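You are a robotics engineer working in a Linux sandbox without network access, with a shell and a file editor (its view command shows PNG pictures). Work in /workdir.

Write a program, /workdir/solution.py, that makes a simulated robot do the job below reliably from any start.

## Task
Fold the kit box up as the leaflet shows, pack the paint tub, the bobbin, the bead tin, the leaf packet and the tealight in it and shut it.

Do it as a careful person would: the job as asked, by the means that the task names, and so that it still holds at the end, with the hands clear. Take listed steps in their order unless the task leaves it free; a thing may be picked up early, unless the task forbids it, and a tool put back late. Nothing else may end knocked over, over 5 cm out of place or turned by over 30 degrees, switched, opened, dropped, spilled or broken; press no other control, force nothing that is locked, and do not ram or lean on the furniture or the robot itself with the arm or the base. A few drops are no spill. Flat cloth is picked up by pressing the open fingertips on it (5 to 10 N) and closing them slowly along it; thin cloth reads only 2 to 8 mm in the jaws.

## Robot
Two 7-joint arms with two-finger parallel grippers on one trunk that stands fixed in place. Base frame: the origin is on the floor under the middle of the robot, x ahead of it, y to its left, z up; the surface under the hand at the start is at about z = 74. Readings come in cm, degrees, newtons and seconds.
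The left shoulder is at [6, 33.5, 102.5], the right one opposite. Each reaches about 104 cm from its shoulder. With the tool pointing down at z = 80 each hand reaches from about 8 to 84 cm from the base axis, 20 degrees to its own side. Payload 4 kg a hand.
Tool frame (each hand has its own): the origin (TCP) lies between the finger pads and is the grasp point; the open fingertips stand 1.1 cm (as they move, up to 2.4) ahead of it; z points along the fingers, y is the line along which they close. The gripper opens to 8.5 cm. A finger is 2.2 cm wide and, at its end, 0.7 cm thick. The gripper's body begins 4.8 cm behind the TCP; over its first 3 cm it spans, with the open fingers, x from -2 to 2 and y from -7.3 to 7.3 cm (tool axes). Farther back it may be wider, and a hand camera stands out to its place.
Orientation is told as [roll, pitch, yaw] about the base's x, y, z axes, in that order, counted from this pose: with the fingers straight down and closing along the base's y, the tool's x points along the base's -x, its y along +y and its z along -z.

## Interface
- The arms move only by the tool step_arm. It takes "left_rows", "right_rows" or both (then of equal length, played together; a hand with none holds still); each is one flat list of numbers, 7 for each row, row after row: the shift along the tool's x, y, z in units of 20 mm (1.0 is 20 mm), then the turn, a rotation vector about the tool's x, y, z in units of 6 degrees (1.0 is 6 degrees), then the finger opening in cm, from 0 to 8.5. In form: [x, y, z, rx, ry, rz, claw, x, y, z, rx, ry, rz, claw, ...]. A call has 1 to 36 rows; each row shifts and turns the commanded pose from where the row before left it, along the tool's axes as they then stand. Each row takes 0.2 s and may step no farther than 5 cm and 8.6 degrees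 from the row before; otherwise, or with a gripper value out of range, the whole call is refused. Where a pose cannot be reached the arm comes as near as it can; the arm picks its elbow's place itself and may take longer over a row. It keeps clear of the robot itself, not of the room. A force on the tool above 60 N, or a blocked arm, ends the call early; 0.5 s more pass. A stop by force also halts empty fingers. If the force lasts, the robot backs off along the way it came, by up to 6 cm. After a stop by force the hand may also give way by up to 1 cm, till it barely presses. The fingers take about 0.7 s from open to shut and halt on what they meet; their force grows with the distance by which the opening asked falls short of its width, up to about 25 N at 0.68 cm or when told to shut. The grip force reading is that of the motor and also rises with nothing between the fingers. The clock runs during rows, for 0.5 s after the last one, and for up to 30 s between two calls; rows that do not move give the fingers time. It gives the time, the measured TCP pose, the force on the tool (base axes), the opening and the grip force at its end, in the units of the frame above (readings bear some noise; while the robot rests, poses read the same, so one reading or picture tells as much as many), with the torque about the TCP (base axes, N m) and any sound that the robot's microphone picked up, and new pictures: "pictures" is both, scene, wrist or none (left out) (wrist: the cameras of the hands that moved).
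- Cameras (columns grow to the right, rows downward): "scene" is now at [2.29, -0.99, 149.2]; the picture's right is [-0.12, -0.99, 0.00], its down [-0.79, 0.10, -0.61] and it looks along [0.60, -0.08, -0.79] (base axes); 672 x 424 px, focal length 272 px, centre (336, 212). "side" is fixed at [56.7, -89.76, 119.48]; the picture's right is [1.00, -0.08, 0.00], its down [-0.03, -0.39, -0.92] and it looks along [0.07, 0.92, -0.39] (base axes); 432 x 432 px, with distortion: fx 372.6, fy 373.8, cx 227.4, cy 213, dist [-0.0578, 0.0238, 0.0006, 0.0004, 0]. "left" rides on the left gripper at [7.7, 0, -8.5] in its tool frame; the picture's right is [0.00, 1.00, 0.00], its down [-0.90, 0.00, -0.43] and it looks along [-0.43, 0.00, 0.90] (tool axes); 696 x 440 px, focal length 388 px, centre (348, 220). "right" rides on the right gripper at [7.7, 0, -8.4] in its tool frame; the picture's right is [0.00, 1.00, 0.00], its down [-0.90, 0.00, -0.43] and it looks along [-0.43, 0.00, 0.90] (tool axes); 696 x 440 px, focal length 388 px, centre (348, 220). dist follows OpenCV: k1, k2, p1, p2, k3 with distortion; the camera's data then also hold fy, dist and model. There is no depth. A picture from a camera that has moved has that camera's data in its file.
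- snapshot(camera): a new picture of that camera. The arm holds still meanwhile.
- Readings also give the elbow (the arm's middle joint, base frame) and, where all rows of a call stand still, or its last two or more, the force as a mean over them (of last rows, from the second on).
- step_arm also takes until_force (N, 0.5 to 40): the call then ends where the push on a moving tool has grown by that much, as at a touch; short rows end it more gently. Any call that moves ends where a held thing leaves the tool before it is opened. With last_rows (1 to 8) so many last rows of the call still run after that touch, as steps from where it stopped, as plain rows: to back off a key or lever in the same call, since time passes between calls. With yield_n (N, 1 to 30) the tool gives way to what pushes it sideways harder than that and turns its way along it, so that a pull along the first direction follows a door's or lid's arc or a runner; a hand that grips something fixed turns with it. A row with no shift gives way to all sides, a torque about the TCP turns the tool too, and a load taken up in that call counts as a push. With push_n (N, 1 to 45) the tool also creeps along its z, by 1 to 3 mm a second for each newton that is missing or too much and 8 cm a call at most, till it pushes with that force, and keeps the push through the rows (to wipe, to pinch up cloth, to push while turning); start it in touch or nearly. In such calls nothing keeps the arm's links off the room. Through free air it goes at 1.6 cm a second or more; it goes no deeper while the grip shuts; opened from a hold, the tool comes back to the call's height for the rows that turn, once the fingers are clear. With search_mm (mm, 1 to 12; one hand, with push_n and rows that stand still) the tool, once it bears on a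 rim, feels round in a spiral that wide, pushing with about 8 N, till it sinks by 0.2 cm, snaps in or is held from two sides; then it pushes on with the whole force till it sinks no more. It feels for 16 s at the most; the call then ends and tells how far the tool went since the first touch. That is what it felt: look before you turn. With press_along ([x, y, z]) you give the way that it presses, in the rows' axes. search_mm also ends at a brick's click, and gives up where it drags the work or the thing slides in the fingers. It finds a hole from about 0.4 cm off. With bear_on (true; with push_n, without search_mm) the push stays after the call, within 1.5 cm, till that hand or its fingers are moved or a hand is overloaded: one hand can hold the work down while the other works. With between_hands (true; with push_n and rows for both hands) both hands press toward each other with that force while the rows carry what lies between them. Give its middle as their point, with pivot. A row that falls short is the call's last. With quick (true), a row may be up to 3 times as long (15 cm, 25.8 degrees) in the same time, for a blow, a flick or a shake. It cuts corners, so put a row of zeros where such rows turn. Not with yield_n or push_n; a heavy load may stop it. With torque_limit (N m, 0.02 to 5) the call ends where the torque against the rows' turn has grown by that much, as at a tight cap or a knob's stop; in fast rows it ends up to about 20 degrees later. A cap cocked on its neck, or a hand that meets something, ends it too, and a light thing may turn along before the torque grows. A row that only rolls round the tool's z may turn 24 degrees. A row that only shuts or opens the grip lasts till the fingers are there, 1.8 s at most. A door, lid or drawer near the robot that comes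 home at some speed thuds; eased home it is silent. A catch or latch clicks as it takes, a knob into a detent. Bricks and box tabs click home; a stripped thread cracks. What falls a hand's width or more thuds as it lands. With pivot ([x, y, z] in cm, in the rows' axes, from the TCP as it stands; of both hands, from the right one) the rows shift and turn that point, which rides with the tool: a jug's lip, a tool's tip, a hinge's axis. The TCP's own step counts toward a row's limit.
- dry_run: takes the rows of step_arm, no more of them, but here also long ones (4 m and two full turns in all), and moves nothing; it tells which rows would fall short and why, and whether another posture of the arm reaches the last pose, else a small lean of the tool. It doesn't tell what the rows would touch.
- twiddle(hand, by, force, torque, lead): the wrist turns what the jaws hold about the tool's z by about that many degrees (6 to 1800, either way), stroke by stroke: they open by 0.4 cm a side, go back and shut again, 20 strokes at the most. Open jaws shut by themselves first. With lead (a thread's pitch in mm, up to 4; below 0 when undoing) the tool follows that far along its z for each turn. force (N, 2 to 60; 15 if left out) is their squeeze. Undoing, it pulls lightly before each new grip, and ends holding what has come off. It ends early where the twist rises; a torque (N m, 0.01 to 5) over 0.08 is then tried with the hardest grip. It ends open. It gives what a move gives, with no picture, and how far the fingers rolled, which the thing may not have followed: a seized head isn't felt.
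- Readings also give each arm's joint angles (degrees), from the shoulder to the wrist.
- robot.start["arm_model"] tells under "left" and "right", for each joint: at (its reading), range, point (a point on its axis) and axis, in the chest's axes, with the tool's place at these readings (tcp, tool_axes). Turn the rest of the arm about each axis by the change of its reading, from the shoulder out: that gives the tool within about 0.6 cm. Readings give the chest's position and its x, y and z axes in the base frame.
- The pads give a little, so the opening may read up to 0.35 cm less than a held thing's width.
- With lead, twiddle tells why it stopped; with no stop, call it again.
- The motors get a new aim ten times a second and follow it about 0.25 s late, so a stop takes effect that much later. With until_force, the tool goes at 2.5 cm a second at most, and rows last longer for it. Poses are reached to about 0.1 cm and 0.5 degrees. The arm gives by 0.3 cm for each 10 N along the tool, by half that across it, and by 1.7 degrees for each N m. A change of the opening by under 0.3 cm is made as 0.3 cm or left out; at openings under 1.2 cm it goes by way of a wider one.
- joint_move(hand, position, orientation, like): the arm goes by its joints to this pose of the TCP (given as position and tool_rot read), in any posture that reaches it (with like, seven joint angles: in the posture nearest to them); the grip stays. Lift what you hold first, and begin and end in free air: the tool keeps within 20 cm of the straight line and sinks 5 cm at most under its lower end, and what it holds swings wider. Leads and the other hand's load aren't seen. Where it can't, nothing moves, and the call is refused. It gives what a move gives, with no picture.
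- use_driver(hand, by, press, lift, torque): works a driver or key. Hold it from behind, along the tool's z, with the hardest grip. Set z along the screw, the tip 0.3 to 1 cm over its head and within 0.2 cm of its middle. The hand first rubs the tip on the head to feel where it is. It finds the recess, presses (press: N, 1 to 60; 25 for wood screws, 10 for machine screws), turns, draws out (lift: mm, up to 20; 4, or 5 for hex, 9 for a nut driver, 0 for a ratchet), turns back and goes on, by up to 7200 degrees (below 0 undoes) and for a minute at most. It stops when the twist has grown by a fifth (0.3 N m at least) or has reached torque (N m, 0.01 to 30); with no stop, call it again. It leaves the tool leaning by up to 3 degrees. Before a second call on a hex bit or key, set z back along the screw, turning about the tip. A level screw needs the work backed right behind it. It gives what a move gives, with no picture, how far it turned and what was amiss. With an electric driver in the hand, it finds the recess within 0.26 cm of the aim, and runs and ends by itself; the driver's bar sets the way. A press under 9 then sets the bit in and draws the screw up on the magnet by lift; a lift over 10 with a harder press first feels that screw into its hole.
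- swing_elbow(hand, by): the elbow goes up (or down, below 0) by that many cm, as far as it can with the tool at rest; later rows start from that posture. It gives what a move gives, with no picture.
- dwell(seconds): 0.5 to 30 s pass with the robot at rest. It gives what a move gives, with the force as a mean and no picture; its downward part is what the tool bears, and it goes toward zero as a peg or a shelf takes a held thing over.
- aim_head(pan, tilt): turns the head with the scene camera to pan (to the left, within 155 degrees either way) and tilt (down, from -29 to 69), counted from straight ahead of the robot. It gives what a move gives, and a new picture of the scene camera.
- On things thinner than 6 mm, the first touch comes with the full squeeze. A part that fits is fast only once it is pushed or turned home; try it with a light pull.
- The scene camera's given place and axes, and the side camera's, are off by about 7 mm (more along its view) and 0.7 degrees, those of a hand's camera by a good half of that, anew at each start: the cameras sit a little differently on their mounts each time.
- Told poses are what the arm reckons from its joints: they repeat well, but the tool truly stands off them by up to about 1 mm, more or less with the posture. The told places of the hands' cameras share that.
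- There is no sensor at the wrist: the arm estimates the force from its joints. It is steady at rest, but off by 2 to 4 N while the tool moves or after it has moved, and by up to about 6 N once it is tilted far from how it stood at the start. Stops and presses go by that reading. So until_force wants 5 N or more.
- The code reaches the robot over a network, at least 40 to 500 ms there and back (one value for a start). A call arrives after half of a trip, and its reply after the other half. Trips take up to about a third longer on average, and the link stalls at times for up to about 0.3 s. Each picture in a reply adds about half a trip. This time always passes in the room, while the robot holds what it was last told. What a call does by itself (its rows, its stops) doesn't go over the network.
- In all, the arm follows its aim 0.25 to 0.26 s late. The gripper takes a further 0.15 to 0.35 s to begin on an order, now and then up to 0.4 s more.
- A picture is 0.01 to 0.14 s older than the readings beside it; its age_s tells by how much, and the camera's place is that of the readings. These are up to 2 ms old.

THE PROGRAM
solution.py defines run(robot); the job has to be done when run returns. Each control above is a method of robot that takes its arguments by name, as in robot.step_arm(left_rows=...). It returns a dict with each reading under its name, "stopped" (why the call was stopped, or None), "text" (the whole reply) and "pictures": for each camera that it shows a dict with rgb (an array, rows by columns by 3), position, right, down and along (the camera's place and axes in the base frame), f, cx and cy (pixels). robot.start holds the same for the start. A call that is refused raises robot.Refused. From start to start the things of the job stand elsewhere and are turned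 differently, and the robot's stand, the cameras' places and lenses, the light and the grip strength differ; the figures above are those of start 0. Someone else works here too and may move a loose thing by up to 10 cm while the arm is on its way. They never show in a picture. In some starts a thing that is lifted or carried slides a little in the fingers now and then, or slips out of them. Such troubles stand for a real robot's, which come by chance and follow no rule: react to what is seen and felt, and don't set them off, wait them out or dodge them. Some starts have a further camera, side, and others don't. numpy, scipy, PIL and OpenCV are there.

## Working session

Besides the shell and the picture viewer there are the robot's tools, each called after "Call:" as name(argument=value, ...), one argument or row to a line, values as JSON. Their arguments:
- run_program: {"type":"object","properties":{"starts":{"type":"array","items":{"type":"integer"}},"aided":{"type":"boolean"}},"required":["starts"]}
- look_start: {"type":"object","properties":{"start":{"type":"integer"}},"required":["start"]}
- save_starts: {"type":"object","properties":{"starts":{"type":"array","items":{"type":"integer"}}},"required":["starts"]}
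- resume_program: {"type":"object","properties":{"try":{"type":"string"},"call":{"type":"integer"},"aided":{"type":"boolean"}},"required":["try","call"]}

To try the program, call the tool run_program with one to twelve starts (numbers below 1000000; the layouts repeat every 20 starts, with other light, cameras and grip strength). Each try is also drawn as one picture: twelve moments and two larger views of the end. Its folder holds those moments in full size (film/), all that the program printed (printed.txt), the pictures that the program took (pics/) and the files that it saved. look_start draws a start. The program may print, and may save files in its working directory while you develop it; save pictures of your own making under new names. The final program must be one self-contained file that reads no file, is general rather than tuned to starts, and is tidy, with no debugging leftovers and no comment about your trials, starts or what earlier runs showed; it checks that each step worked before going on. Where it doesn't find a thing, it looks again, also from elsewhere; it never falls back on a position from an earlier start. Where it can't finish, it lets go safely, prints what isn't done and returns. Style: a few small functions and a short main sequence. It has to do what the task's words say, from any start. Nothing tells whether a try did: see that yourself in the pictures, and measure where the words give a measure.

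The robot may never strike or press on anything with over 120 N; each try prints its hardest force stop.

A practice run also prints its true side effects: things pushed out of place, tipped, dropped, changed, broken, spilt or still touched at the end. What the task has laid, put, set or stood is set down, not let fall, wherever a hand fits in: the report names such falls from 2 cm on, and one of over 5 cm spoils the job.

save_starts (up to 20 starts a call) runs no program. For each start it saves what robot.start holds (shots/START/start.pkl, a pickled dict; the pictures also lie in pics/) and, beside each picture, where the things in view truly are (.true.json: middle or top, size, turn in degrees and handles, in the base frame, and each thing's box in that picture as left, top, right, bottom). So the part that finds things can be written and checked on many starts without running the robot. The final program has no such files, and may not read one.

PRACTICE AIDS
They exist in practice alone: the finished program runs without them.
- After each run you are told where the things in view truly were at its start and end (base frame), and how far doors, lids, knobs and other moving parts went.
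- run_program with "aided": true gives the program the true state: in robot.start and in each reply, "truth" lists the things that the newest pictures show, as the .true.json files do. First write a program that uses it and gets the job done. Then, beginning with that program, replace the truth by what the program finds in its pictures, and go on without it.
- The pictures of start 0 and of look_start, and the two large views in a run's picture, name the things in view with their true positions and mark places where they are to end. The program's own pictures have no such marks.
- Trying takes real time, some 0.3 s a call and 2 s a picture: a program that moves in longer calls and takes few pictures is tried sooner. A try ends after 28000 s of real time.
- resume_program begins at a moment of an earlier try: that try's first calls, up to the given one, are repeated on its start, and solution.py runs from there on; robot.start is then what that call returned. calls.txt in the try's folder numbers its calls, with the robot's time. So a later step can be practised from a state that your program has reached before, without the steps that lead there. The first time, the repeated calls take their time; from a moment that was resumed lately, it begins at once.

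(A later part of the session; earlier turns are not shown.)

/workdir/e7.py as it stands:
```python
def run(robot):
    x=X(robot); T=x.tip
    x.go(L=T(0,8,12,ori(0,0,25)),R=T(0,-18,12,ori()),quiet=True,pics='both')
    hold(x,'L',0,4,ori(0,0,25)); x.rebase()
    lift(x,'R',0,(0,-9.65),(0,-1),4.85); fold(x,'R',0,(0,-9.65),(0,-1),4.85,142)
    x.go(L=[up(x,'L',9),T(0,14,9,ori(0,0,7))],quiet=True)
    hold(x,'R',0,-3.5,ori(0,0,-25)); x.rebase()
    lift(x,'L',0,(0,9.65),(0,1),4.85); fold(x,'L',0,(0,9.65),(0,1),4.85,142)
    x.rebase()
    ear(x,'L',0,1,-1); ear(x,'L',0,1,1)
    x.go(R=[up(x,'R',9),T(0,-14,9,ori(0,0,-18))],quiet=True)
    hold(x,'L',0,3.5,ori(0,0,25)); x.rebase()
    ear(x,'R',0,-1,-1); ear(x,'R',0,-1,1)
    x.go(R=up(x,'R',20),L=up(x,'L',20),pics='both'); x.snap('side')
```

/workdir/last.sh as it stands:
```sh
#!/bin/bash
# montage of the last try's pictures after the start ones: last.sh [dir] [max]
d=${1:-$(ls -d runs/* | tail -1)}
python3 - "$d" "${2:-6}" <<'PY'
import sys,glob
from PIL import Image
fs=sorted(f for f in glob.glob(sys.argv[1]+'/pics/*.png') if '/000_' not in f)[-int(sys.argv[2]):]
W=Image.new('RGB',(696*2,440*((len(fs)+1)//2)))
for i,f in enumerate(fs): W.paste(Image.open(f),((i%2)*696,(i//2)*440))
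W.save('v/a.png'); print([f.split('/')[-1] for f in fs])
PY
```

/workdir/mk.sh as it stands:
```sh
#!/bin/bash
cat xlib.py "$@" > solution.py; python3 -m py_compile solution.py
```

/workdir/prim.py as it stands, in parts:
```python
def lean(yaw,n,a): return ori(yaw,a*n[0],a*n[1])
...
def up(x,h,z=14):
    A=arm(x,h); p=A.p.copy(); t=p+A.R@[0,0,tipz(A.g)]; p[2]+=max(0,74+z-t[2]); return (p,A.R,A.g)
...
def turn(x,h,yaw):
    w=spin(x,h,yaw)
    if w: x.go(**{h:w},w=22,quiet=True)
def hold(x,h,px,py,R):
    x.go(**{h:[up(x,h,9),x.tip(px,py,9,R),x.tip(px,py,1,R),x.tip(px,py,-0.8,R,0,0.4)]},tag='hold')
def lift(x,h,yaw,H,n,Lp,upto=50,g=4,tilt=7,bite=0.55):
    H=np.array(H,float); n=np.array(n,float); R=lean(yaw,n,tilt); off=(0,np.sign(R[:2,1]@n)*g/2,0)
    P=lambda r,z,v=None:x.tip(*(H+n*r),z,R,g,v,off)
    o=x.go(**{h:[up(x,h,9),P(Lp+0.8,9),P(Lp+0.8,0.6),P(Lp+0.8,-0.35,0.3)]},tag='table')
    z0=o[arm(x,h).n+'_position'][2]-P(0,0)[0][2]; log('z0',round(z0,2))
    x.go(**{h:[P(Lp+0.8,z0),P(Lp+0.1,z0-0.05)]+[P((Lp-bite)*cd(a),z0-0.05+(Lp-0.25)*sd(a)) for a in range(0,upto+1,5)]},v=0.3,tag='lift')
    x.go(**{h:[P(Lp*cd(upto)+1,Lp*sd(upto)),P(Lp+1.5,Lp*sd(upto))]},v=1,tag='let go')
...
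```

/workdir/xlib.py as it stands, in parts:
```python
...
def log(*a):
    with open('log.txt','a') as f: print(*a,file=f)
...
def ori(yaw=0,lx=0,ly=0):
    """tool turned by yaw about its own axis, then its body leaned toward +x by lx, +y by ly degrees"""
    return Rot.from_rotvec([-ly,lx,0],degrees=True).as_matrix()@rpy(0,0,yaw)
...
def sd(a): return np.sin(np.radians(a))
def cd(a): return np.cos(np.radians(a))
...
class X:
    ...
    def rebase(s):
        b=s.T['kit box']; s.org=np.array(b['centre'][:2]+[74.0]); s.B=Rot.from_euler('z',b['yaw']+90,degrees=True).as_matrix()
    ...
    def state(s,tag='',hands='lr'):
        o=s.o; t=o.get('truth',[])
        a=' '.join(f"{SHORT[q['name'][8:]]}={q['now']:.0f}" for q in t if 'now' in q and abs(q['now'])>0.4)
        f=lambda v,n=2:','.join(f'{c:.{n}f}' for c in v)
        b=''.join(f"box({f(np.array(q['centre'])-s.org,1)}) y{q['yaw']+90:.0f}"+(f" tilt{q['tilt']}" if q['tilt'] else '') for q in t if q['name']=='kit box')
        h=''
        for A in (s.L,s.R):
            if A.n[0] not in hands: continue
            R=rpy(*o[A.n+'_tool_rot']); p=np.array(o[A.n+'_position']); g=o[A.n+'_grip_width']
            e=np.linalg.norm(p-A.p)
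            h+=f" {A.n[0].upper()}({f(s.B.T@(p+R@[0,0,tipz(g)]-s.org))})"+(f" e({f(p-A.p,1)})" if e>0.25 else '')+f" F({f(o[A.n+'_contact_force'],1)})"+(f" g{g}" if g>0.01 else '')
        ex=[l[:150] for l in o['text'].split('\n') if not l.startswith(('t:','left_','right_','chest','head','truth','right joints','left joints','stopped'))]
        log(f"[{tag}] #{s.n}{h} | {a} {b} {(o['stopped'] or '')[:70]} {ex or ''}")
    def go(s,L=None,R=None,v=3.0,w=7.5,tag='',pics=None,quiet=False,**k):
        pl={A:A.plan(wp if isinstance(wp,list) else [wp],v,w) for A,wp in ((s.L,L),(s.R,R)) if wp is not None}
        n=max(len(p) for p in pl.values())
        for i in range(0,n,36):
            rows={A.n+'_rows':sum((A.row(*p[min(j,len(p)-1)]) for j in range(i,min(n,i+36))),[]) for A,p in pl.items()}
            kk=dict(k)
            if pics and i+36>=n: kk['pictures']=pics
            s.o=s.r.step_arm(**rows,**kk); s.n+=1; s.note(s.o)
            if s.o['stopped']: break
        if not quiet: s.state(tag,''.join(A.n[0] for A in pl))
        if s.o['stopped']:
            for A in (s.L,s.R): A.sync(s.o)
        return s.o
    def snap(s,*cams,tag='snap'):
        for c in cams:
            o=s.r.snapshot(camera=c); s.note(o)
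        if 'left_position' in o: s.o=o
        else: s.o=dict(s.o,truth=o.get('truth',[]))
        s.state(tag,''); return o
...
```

```bash
cd /workdir; cat $(ls -d runs/* | tail -1)/log.txt | sed 's/stopped in row.*//'; ./last.sh "" 4
```

```text
[hold] #2 L(0.08,4.01,0.13) e(0.1,0.0,0.9) F(-3.4,3.3,14.6) |  box(0.1,-0.1,0.1) y0  
[table] #3 R(-0.07,-13.35,0.26) e(-0.1,-0.0,0.4) F(-1.4,-1.9,8.5) g4.04 |  box(0.0,0.0,0.1) y0  
z0 0.01
[lift] #4 R(0.04,-10.90,3.78) e(0.0,-0.4,0.0) F(2.5,-8.5,1.5) g4.12 | RS=46 box(0.0,0.0,0.1) y0  
[let go] #5 R(-0.03,-14.04,3.97) F(0.8,0.0,-1.2) g4.0 | RS=19 box(0.0,0.0,0.1) y0  
[fold] #7 R(0.06,-7.60,2.30) e(0.1,-0.1,0.3) F(-0.5,-4.6,5.2) | RS=136 RBE=-3 RFE=-3 box(0.1,0.1,0.1) y0  
[release] #8 R(-0.00,-14.69,6.53) F(0.2,0.8,-1.0) | RS=72 RBE=-1 RFE=-1 box(0.1,0.1,0.1) y0  
[hold] #10 R(0.04,-3.52,0.31) e(0.0,-0.0,1.1) F(-4.6,-4.4,22.4) | RS=68 RBE=-1 RFE=-1 box(0.0,0.1,0.1) y0  
[table] #11 L(-0.09,13.25,0.11) F(-0.7,0.2,6.0) g4.0 | RS=67 RBE=-1 RFE=-1 box(0.0,0.0,0.1) y0  
z0 -0.13
[lift] #12 L(-0.02,11.04,3.51) e(-0.0,0.6,-0.1) F(-1.8,8.6,3.7) g4.16 | LS=44 RS=67 RBE=-1 RFE=-1 box(0.0,0.0,0.1) y0  
[let go] #13 L(-0.11,13.97,4.00) F(-0.9,-0.6,-0.1) g4.0 | LS=18 RS=67 RBE=-1 RFE=-1 box(0.0,0.0,0.1) y0  
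[fold] #15 L(0.08,7.50,2.28) e(0.1,0.0,0.3) F(-0.8,2.8,4.8) | LS=136 RS=67 LBE=-2 LFE=-2 RBE=-1 RFE=-1 box(0.1,0.0,0.1) y0  
[release] #16 L(-0.04,14.72,6.59) F(1.7,-1.0,-1.6) | RS=67 LS=72 RBE=-1 RFE=-1 LFE=-1 LBE=-1 box(0.1,0.0,0.1) y0  
[ear] #18 L(-4.64,6.43,2.56) F(-1.1,-0.6,0.1) | LFE=138 RS=67 LS=70 RBE=-1 RFE=-1 box(0.0,0.0,0.1) y0  
[release] #19 L(-9.95,8.97,8.12) F(-0.6,-1.3,-1.1) | RS=67 LFE=72 RBE=-1 RFE=-1 LS=68 box(0.0,0.0,0.1) y0  
[ear] #21 L(4.54,6.46,2.57) F(1.1,-1.1,-0.5) | LBE=139 RS=67 LS=69 RBE=-1 RFE=-1 LFE=72 box(0.0,0.0,0.1) y0  
[release] #22 L(9.90,8.89,8.00) F(-0.7,-1.0,-0.5) | RS=67 LBE=74 RBE=-1 RFE=-1 LS=67 box(0.0,0.0,0.1) y0  
[hold] #24 L(0.07,3.47,0.13) e(0.1,-0.0,0.9) F(-1.5,3.5,13.9) | LS=67 LBE=74 LFE=71 RS=67 RBE=-1 RFE=-1 box(0.1,-0.1,0.1) y0  
[ear] #26 R(-4.60,-6.37,2.61) F(-0.2,0.9,-0.4) | RFE=140 LS=67 RS=70 LBE=74 LFE=71 box(0.0,0.0,0.1) y0  
[release] #27 R(-9.98,-8.85,8.16) F(0.6,-0.7,-1.9) | LS=67 RFE=72 LBE=74 LFE=71 RS=68 box(0.0,0.0,0.1) y0  
[ear] #29 R(4.54,-6.42,2.58) F(2.5,-0.8,-1.3) | RBE=139 LS=67 RS=69 LBE=74 LFE=71 RFE=72 box(0.0,0.0,0.1) y0  
[release] #30 R(9.89,-8.97,8.09) F(1.1,-0.5,0.0) | LS=67 RBE=72 LBE=74 LFE=71 RS=67 box(0.0,0.0,0.1) y0  
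[] #31 L(-0.15,3.59,19.93) F(0.4,-0.7,-1.0) R(9.91,-8.93,20.04) F(1.5,-0.5,0.2) | RBE=71 LFE=71 LBE=74 LS=67 RS=67 RFE=72 box(-0.1,0.0,0.2) y0  
[snap] #31 | RBE=71 LFE=71 LBE=74 LS=67 RS=67 RFE=72 box(-0.1,0.0,0.2) y0  
['045_left.png', '045_right.png', '045_scene.png', '046_side.png']
```

View /workdir/v/a.png

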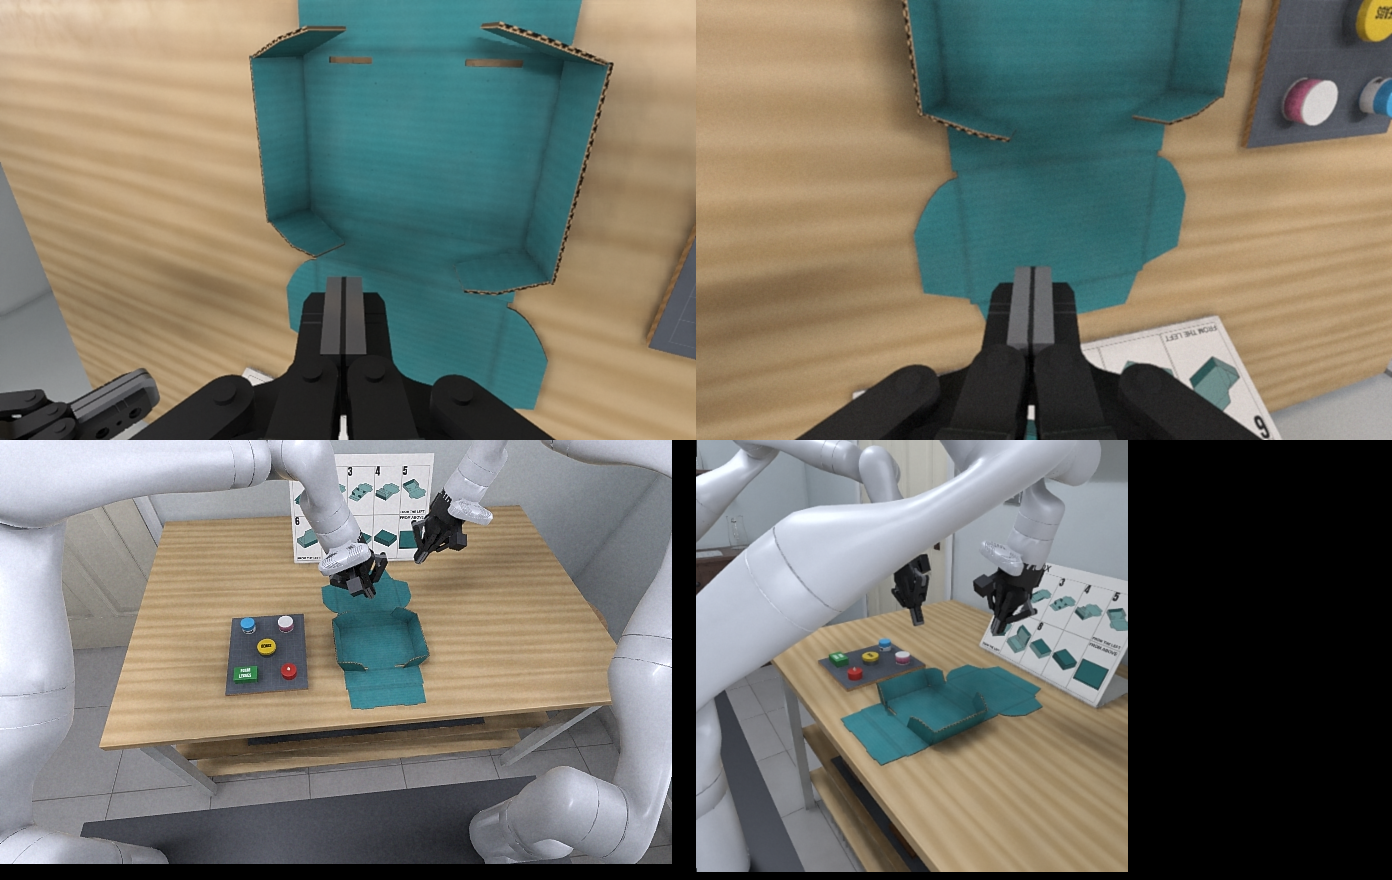

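```bash
cd /workdir; cat > e8.py <<'EOF'
def roll_pose(x,psi,yaw,r=3.3):
    lam=np.interp(psi,[60,150],[30,0]); R=lean(yaw,(-1,0),lam); sg=np.sign(R[0,1])
    c2=np.array([-7.15,4.975])+0.75*np.array([sd(psi/2),cd(psi/2)])
    c=c2+r*np.array([sd(psi),cd(psi)])+0.475*np.array([-cd(psi),sd(psi)])
    ey=np.array([cd(lam),sd(lam)]); ez=np.array([sd(lam),-cd(lam)])
    tip=c-0.35*ey+0.35*ez
    g=(tip[0]+7.275+np.interp(psi,[75,120],[0.6,0]))/cd(lam)
    g=float(np.interp(psi,[0,50],[0,4.3])) if psi<75 else float(g)
    return x.tip(tip[0],-1,tip[1],R,g,None,(0,sg*g/2,0))
def run(robot):
    x=X(robot); T=x.tip; x.rebase()
    x.go(L=T(2,10,20,ori(0,0,20)),R=T(-10,-10,20,ori()),quiet=True)
    turn(x,'L',-180); turn(x,'R',-270)
    hold(x,'L',3.5,3,ori(-180,8,25)); x.rebase()
    lift(x,'R',-270,(-7.15,-1),(-1,0),10.25,upto=35,bite=0.45)
    H=np.array([-7.15,-1]); n=np.array([-1,0]); Lp=10.4; back=1.4; k=60
    R=lean(-270,n,30); off=(0,-np.sign(R[:2,1]@n)*0.7,0)
    Q=lambda r,z,v=None:x.tip(*(H+n*r),z,R,0,v,off)
    def C(a):
        if a<k: return Q(Lp*cd(a)-back*cd(k),max(0.7,0.125+Lp*sd(a)-back*sd(k)))
        return Q((Lp-back)*cd(a),0.125+(Lp-back)*sd(a))
    x.go(R=[Q(Lp+2,5),Q(Lp+2,5),Q(Lp+1,0.8)],v=1.5,quiet=True)
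    x.go(R=[C(a) for a in np.arange(10,61,5)],v=1,tag='up60')
    x.go(R=[C(a) for a in np.arange(60,91,5)],v=1,tag='up90')
    for p in range(15,181,15):
        x.go(R=[roll_pose(x,q,-270) for q in (p-10,p-5,p)],v=0.4,tag=f'roll{p}',pics='scene' if p==90 else None)
    x.go(R=[(x.R.p,x.R.R,0)]*3,tag='pinch')
    x.go(R=[(x.R.p,x.R.R,3)]*3,tag='open')
    x.go(R=up(x,'R',15),pics='both'); x.snap('left','side')
EOF
./mk.sh prim.py e8.py
```

```text
(no output)
```

Call:
resume_program(
  try="011_start9",
  call=31,
  aided=true,
)

```text
start 9: the program ran to its end; ended at 168 s after 27 calls; force stops 0; side effects: kit box is still touched; picture: runs/012_start9/film.png
truly, at the start (base frame, cm): kit box middle [52.5, -18.0, 74.1], turned -90.0 degrees; paint tub middle [61.0, 16.0, 76.4], turned -90.0 degrees; kit box inside top [52.7, -18.0, 74.3], turned -90.0 degrees; bobbin middle [61.0, 6.0, 76.1], turned -90.0 degrees; bead tin middle [53.5, 11.0, 76.0], turned -90.0 degrees; leaf packet middle [46.0, 16.0, 75.9], turned -90.0 degrees; tealight middle [46.0, 5.5, 76.4], turned -90.0 degrees; kit box right side middle [52.5, -30.1, 74.1], turned to 0.0 degrees (shut 90.0, open 0.0); kit box right front ear middle [42.8, -30.1, 74.1], turned to -0.0 degrees (shut 90.0, open 0.0); goods work board middle [53.5, 11.0, 74.4], turned -90.0 degrees; kit box front wall middle [42.9, -18.0, 74.1], turned to -0.0 degrees (shut 90.0, open 0.0); kit box wall top middle [40.1, -18.0, 74.1], turned to -0.0 degrees (shut 90.0, open 0.0); kit box inner wall middle [37.4, -18.0, 74.1], turned to -0.0 degrees (shut 90.0, open 0.0); kit box right back ear middle [62.1, -30.1, 74.1], turned to 0.0 degrees (shut 90.0, open 0.0); kit box back wall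 middle [62.2, -18.0, 74.1], turned to -0.0 degrees (shut 90.0, open 0.0); kit box left side middle [52.5, -5.9, 74.1], turned to 0.0 degrees (shut 90.0, open 0.0)
truly, at the end (base frame, cm): kit box middle [52.7, -18.7, 74.1], turned -90.0 degrees; paint tub middle [61.0, 16.0, 76.4], turned -90.0 degrees; kit box inside top [52.9, -18.7, 74.3], turned -90.0 degrees; bobbin middle [61.0, 6.0, 76.1], turned -90.0 degrees; bead tin middle [53.5, 11.0, 76.0], turned -90.0 degrees; leaf packet middle [46.0, 16.0, 75.9], turned -90.0 degrees; tealight middle [46.0, 5.5, 76.4], turned -90.0 degrees; kit box left side middle [52.7, -8.1, 76.4], turned to 66.7 degrees (shut 90.0, open 0.0); kit box left back ear middle [60.3, -10.5, 77.4], turned to 74.1 degrees (shut 90.0, open 0.0); kit box left front ear middle [44.9, -10.6, 77.5], turned to 71.4 degrees (shut 90.0, open 0.0); kit box back wall middle [62.3, -18.7, 74.1], turned to 0.0 degrees (shut 90.0, open 0.0); kit box front wall middle [43.1, -18.7, 74.2], turned to 1.9 degrees (shut 90.0, open 0.0); kit box wall top middle [40.3, -18.7, 74.3], turned to -1.1 degrees (shut 90.0, open 0.0); kit box right back ear middle [60.4, -26.9, 77.4], turned to 71.4 degrees (shut 90.0, open 0.0); kit box right side middle [52.7, -29.3, 76.4], turned to 67.3 degrees (shut 90.0, open 0.0); kit box right front ear middle [45.0, -26.7, 77.5], turned to 71.7 degrees (shut 90.0, open 0.0)
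truly, parts that move: kit box right side turns from 90 (shut) to 0 (open) degrees: 0 at the start, 0 to 136.1 on the way, 67.3 at the end; kit box right front ear turns from 90 (shut) to 0 (open) degrees: -0 at the start, -3.1 to 139.5 on the way, 71.7 at the end; kit box front wall turns from 90 (shut) to 0 (open) degrees: -0 at the start, -0 to 1.9 on the way, 1.9 at the end; kit box wall top turns from 90 (shut) to 0 (open) degrees: -0 at the start, -1.1 to -0 on the way, -1.1 at the end; kit box inner wall turns from 90 (shut) to 0 (open) degrees: -0 at the start, -0.7 to -0 on the way, -0.7 at the end; kit box right back ear turns from 90 (shut) to 0 (open) degrees: 0 at the start, -3.1 to 138.9 on the way, 71.4 at the end; kit box back wall turns from 90 (shut) to 0 (open) degrees: -0 at the start, -0 to -0 on the way, 0 at the end; kit box left side turns from 90 (shut) to 0 (open) degrees: 0 at the start, 0 to 135.7 on the way, 66.7 at the end
```

```bash
cd /workdir; cat $(ls -d runs/* | tail -1)/log.txt | sed 's/stopped in row.*//; s/[LR]BE=[-0-9]* //g'; ./last.sh "" 4
```

```text
[hold] #4 L(1.54,4.00,0.38) e(-2.6,1.0,1.2) F(0.5,7.8,17.1) | LS=67 LFE=71 RS=67 RFE=72 box(0.0,-0.4,0.1) y0  
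[table] #5 R(-16.27,-0.96,0.20) e(-0.0,0.0,0.3) F(-1.9,-0.5,10.0) g4.08 | LS=67 LFE=71 RFE=72 box(0.0,0.0,0.1) y0  
z0 -0.05
[lift] #6 R(-13.11,-0.98,5.78) F(0.0,1.0,-1.1) g4.0 | LS=67 WT=-1 IW=-1 FW=2 LFE=71 RFE=72 box(0.1,-0.1,0.1) y0  
[let go] #7 R(-16.91,-0.93,6.07) F(1.3,0.1,-0.2) g4.0 | LS=67 IW=-1 WT=-1 LFE=71 FW=2 RFE=72 box(0.1,-0.1,0.1) y0  
[up60] #9 R(-9.66,-0.99,10.62) e(3.1,0.0,3.3) F(0.5,-0.5,-0.8) | LS=67 LFE=71 RFE=72 FW=2 WT=-1 IW=-1 box(0.1,-0.1,0.1) y0  
[up90] #10 R(-5.03,-0.94,10.66) e(3.3,0.1,2.1) F(0.3,0.1,-1.5) | LS=67 LFE=71 RFE=72 FW=2 WT=-1 RS=67 box(0.0,-0.1,0.1) y0  
[roll15] #11 R(-4.79,-0.94,10.10) e(3.1,0.1,2.1) F(2.0,0.1,-0.7) g1.24 | LS=67 LFE=71 RFE=72 FW=2 WT=-1 RS=67 box(0.0,-0.1,0.1) y0  
[roll30] #12 R(-4.52,-0.98,9.49) e(3.0,0.0,2.0) F(1.5,-1.3,0.0) g2.6 | LS=67 LFE=71 RFE=72 FW=2 WT=-1 RS=67 box(0.0,-0.1,0.1) y0  
[roll45] #13 R(-4.42,-0.99,8.57) e(2.8,0.0,1.9) F(1.5,-0.8,-1.1) g3.88 | LS=67 LFE=71 RFE=72 FW=2 WT=-1 RS=67 IW=-1 box(0.0,-0.2,0.1) y0  
[roll60] #14 R(-4.07,-0.96,7.76) e(2.6,0.0,1.8) F(0.5,0.0,-0.3) g4.28 | LS=67 LFE=71 RFE=72 FW=2 WT=-1 RS=67 IW=-1 box(0.0,-0.2,0.1) y0  
[roll75] #15 R(-3.89,-0.97,7.09) e(2.5,0.0,1.8) F(0.6,-0.4,-0.4) g4.6 | LS=67 LFE=71 RFE=72 FW=2 WT=-1 RS=67 IW=-1 box(0.0,-0.2,0.1) y0  
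[roll90] #16 R(-3.84,-1.01,6.37) e(2.3,-0.0,1.7) F(0.3,-0.3,-1.2) g4.6 | LS=67 LFE=71 RFE=72 FW=2 WT=-1 RS=67 IW=-1 box(0.0,-0.2,0.1) y0  
[roll105] #17 R(-3.94,-1.00,5.64) e(2.1,0.0,1.6) F(0.7,0.3,-0.9) g4.28 | LS=67 RFE=72 LFE=71 FW=2 WT=-1 RS=67 IW=-1 box(0.0,-0.2,0.1) y0  
[roll120] #18 R(-4.11,-0.95,4.95) e(1.9,0.1,1.6) F(0.3,-0.9,-1.4) g3.8 | LS=67 RFE=72 FW=2 LFE=71 WT=-1 RS=67 IW=-1 box(0.0,-0.2,0.1) y0  
[roll135] #19 R(-4.49,-0.98,4.35) e(1.8,0.0,1.6) F(1.2,-0.7,-1.1) g3.08 | LS=67 FW=2 RFE=72 LFE=71 WT=-1 RS=67 IW=-1 box(0.0,-0.2,0.1) y0  
[roll150] #20 R(-4.84,-0.92,3.96) e(1.7,0.1,1.7) F(1.5,-0.3,-0.1) g2.6 | LS=67 FW=2 RFE=72 LFE=71 WT=-1 RS=67 IW=-1 box(0.0,-0.2,0.1) y0  
[roll165] #21 R(-5.36,-0.98,3.48) e(1.6,0.0,1.7) F(1.4,1.0,-1.3) g1.8 | LS=67 FW=2 RFE=72 LFE=71 WT=-1 RS=67 IW=-1 box(0.0,-0.2,0.1) y0  
[roll180] #22 R(-5.87,-0.91,3.23) e(1.5,0.1,1.8) F(1.3,0.6,-2.2) g1.04 | LS=67 FW=2 RFE=72 WT=-1 LFE=71 IW=-1 RS=67 box(0.0,-0.2,0.1) y0  
[pinch] #23 R(-5.87,-0.98,3.31) e(1.5,0.0,1.9) F(1.6,0.4,-0.9) | LS=67 FW=2 RFE=72 WT=-1 LFE=71 IW=-1 RS=67 box(0.0,-0.2,0.1) y0  
[open] #24 R(-5.81,-0.96,3.27) e(1.5,0.0,1.8) F(1.7,-0.6,-0.1) g3.0 | LS=67 FW=2 RFE=72 WT=-1 LFE=71 IW=-1 RS=67 box(0.0,-0.2,0.1) y0  
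[] #25 R(-2.56,-1.00,16.56) e(4.8,0.0,1.5) F(1.7,-0.6,-0.8) g3.0 | LS=67 LFE=71 FW=2 WT=-1 RS=67 RFE=72 box(0.0,-0.2,0.1) y0  
[snap] #25 | LS=67 LFE=71 FW=2 WT=-1 RS=67 RFE=72 box(0.0,-0.2,0.1) y0  
['077_right.png', '077_scene.png', '078_left.png', '079_side.png']
```

View /workdir/v/a.png

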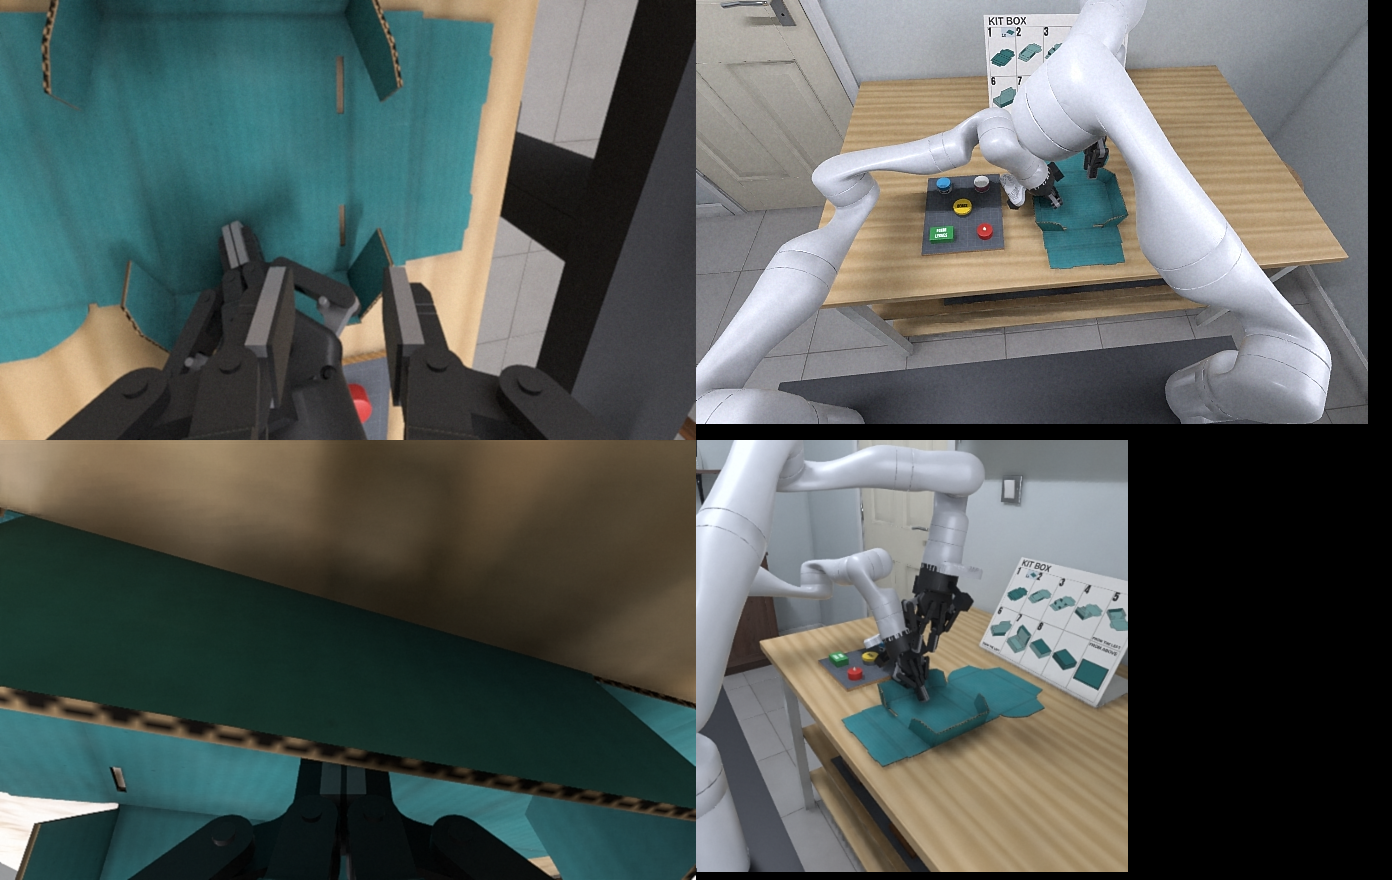

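```bash
cd /workdir
python3 - <<'EOF'
s=open('xlib.py').read()
s=s.replace("""ex=[l[:150] for l in o['text'].split('\\n') if not l.startswith(('t:','left_','right_','chest','head','truth','right joints','left joints','stopped'))]""",
"""ex=[l[:260] for l in o['text'].split('\\n') if not l.startswith(('t:','left_','right_','chest','head','truth','right joints','left joints','stopped'))]""")
s=s.replace("if not quiet: s.state(tag,''.join(A.n[0] for A in pl))","""off=max(np.linalg.norm(np.array(s.o[A.n+'_position'])-A.p) for A in pl)
        if not quiet or off>0.5 or s.o['stopped']: s.state(tag,''.join(A.n[0] for A in pl))
        if off>1.6: log(s.o['text'][-900:])""")
open('xlib.py','w').write(s)
s=open('e8.py').read()
s=s.replace("""    x.go(L=T(2,10,20,ori(0,0,20)),R=T(-10,-10,20,ori()),quiet=True)
    turn(x,'L',-180); turn(x,'R',-270)
    hold(x,'L',3.5,3,ori(-180,8,25)); x.rebase()
""","""    x.go(R=T(2,-10,20,ori(0,0,-20)),L=T(-10,10,20,ori()),quiet=True)
    turn(x,'R',-180); turn(x,'L',270)
    hold(x,'R',3.5,-3,ori(-180,8,-25)); x.rebase()
""")
a=s.index("    lift(x"); s=s[:a].replace("tip[0],-1,","tip[0],1,")+s[a:].replace("'R'","'L'").replace("R=[","L=[").replace("R=up","L=up").replace("-270","270").replace("x.R.","x.L.").replace("-7.15,-1","-7.15,1").replace("snap('left'","snap('right'")
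open('e8.py','w').write(s)
EOF
./mk.sh prim.py e8.py
```

```text
(no output)
```

Call:
resume_program(
  try="011_start9",
  call=31,
  aided=true,
)

```text
start 9: the program ran to its end; ended at 170 s after 27 calls; force stops 0; side effects: kit box is still touched; picture: runs/013_start9/film.png
truly, at the start (base frame, cm): kit box middle [52.5, -18.0, 74.1], turned -90.0 degrees; paint tub middle [61.0, 16.0, 76.4], turned -90.0 degrees; kit box inside top [52.7, -18.0, 74.3], turned -90.0 degrees; bobbin middle [61.0, 6.0, 76.1], turned -90.0 degrees; bead tin middle [53.5, 11.0, 76.0], turned -90.0 degrees; leaf packet middle [46.0, 16.0, 75.9], turned -90.0 degrees; tealight middle [46.0, 5.5, 76.4], turned -90.0 degrees; kit box right side middle [52.5, -30.1, 74.1], turned to 0.0 degrees (shut 90.0, open 0.0); kit box right front ear middle [42.8, -30.1, 74.1], turned to -0.0 degrees (shut 90.0, open 0.0); goods work board middle [53.5, 11.0, 74.4], turned -90.0 degrees; kit box front wall middle [42.9, -18.0, 74.1], turned to -0.0 degrees (shut 90.0, open 0.0); kit box wall top middle [40.1, -18.0, 74.1], turned to -0.0 degrees (shut 90.0, open 0.0); kit box inner wall middle [37.4, -18.0, 74.1], turned to -0.0 degrees (shut 90.0, open 0.0); kit box right back ear middle [62.1, -30.1, 74.1], turned to 0.0 degrees (shut 90.0, open 0.0); kit box back wall middle [62.2, -18.0, 74.1], turned to -0.0 degrees (shut 90.0, open 0.0); kit box left side middle [52.5, -5.9, 74.1], turned to 0.0 degrees (shut 90.0, open 0.0)
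truly, at the end (base frame, cm): kit box middle [53.0, -18.0, 74.1], turned -90.0 degrees; paint tub middle [61.0, 16.0, 76.4], turned -90.0 degrees; kit box inside top [53.2, -18.0, 74.3], turned -90.0 degrees; bobbin middle [61.0, 6.0, 76.1], turned -90.0 degrees; bead tin middle [53.5, 11.0, 76.0], turned -90.0 degrees; leaf packet middle [46.0, 16.0, 75.9], turned -90.0 degrees; tealight middle [46.0, 5.5, 76.4], turned -90.0 degrees; kit box right back ear middle [60.7, -26.2, 77.4], turned to 71.4 degrees (shut 90.0, open 0.0); kit box back wall middle [62.6, -18.0, 74.2], turned to 0.0 degrees (shut 90.0, open 0.0); kit box right side middle [53.0, -28.6, 76.4], turned to 67.3 degrees (shut 90.0, open 0.0); kit box right front ear middle [45.2, -26.1, 77.5], turned to 71.7 degrees (shut 90.0, open 0.0); kit box left back ear middle [60.6, -9.8, 77.4], turned to 74.1 degrees (shut 90.0, open 0.0); kit box front wall middle [43.4, -18.0, 74.2], turned to 0.1 degrees (shut 90.0, open 0.0); kit box left side middle [53.0, -7.4, 76.4], turned to 66.7 degrees (shut 90.0, open 0.0); kit box lid middle [71.7, -18.0, 74.2], turned to -0.0 degrees (shut 90.0, open 0.0); kit box left front ear middle [45.2, -10.0, 77.5], turned to 71.4 degrees (shut 90.0, open 0.0)
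truly, parts that move: kit box right side turns from 90 (shut) to 0 (open) degrees: 0 at the start, 0 to 67.3 on the way, 67.3 at the end; kit box right front ear turns from 90 (shut) to 0 (open) degrees: -0 at the start, -0 to 71.7 on the way, 71.7 at the end; kit box front wall turns from 90 (shut) to 0 (open) degrees: -0 at the start, -0 to 0.1 on the way, 0.1 at the end; kit box wall top turns from 90 (shut) to 0 (open) degrees: -0 at the start, -0.3 to -0 on the way, -0.3 at the end; kit box inner wall turns from 90 (shut) to 0 (open) degrees: -0 at the start, -0 to 0.1 on the way, 0.1 at the end; kit box right back ear turns from 90 (shut) to 0 (open) degrees: 0 at the start, 0 to 71.4 on the way, 71.4 at the end; kit box back wall turns from 90 (shut) to 0 (open) degrees: -0 at the start, -0 to -0 on the way, 0 at the end; kit box left side turns from 90 (shut) to 0 (open) degrees: 0 at the start, 0 to 66.7 on the way, 66.7 at the end
```

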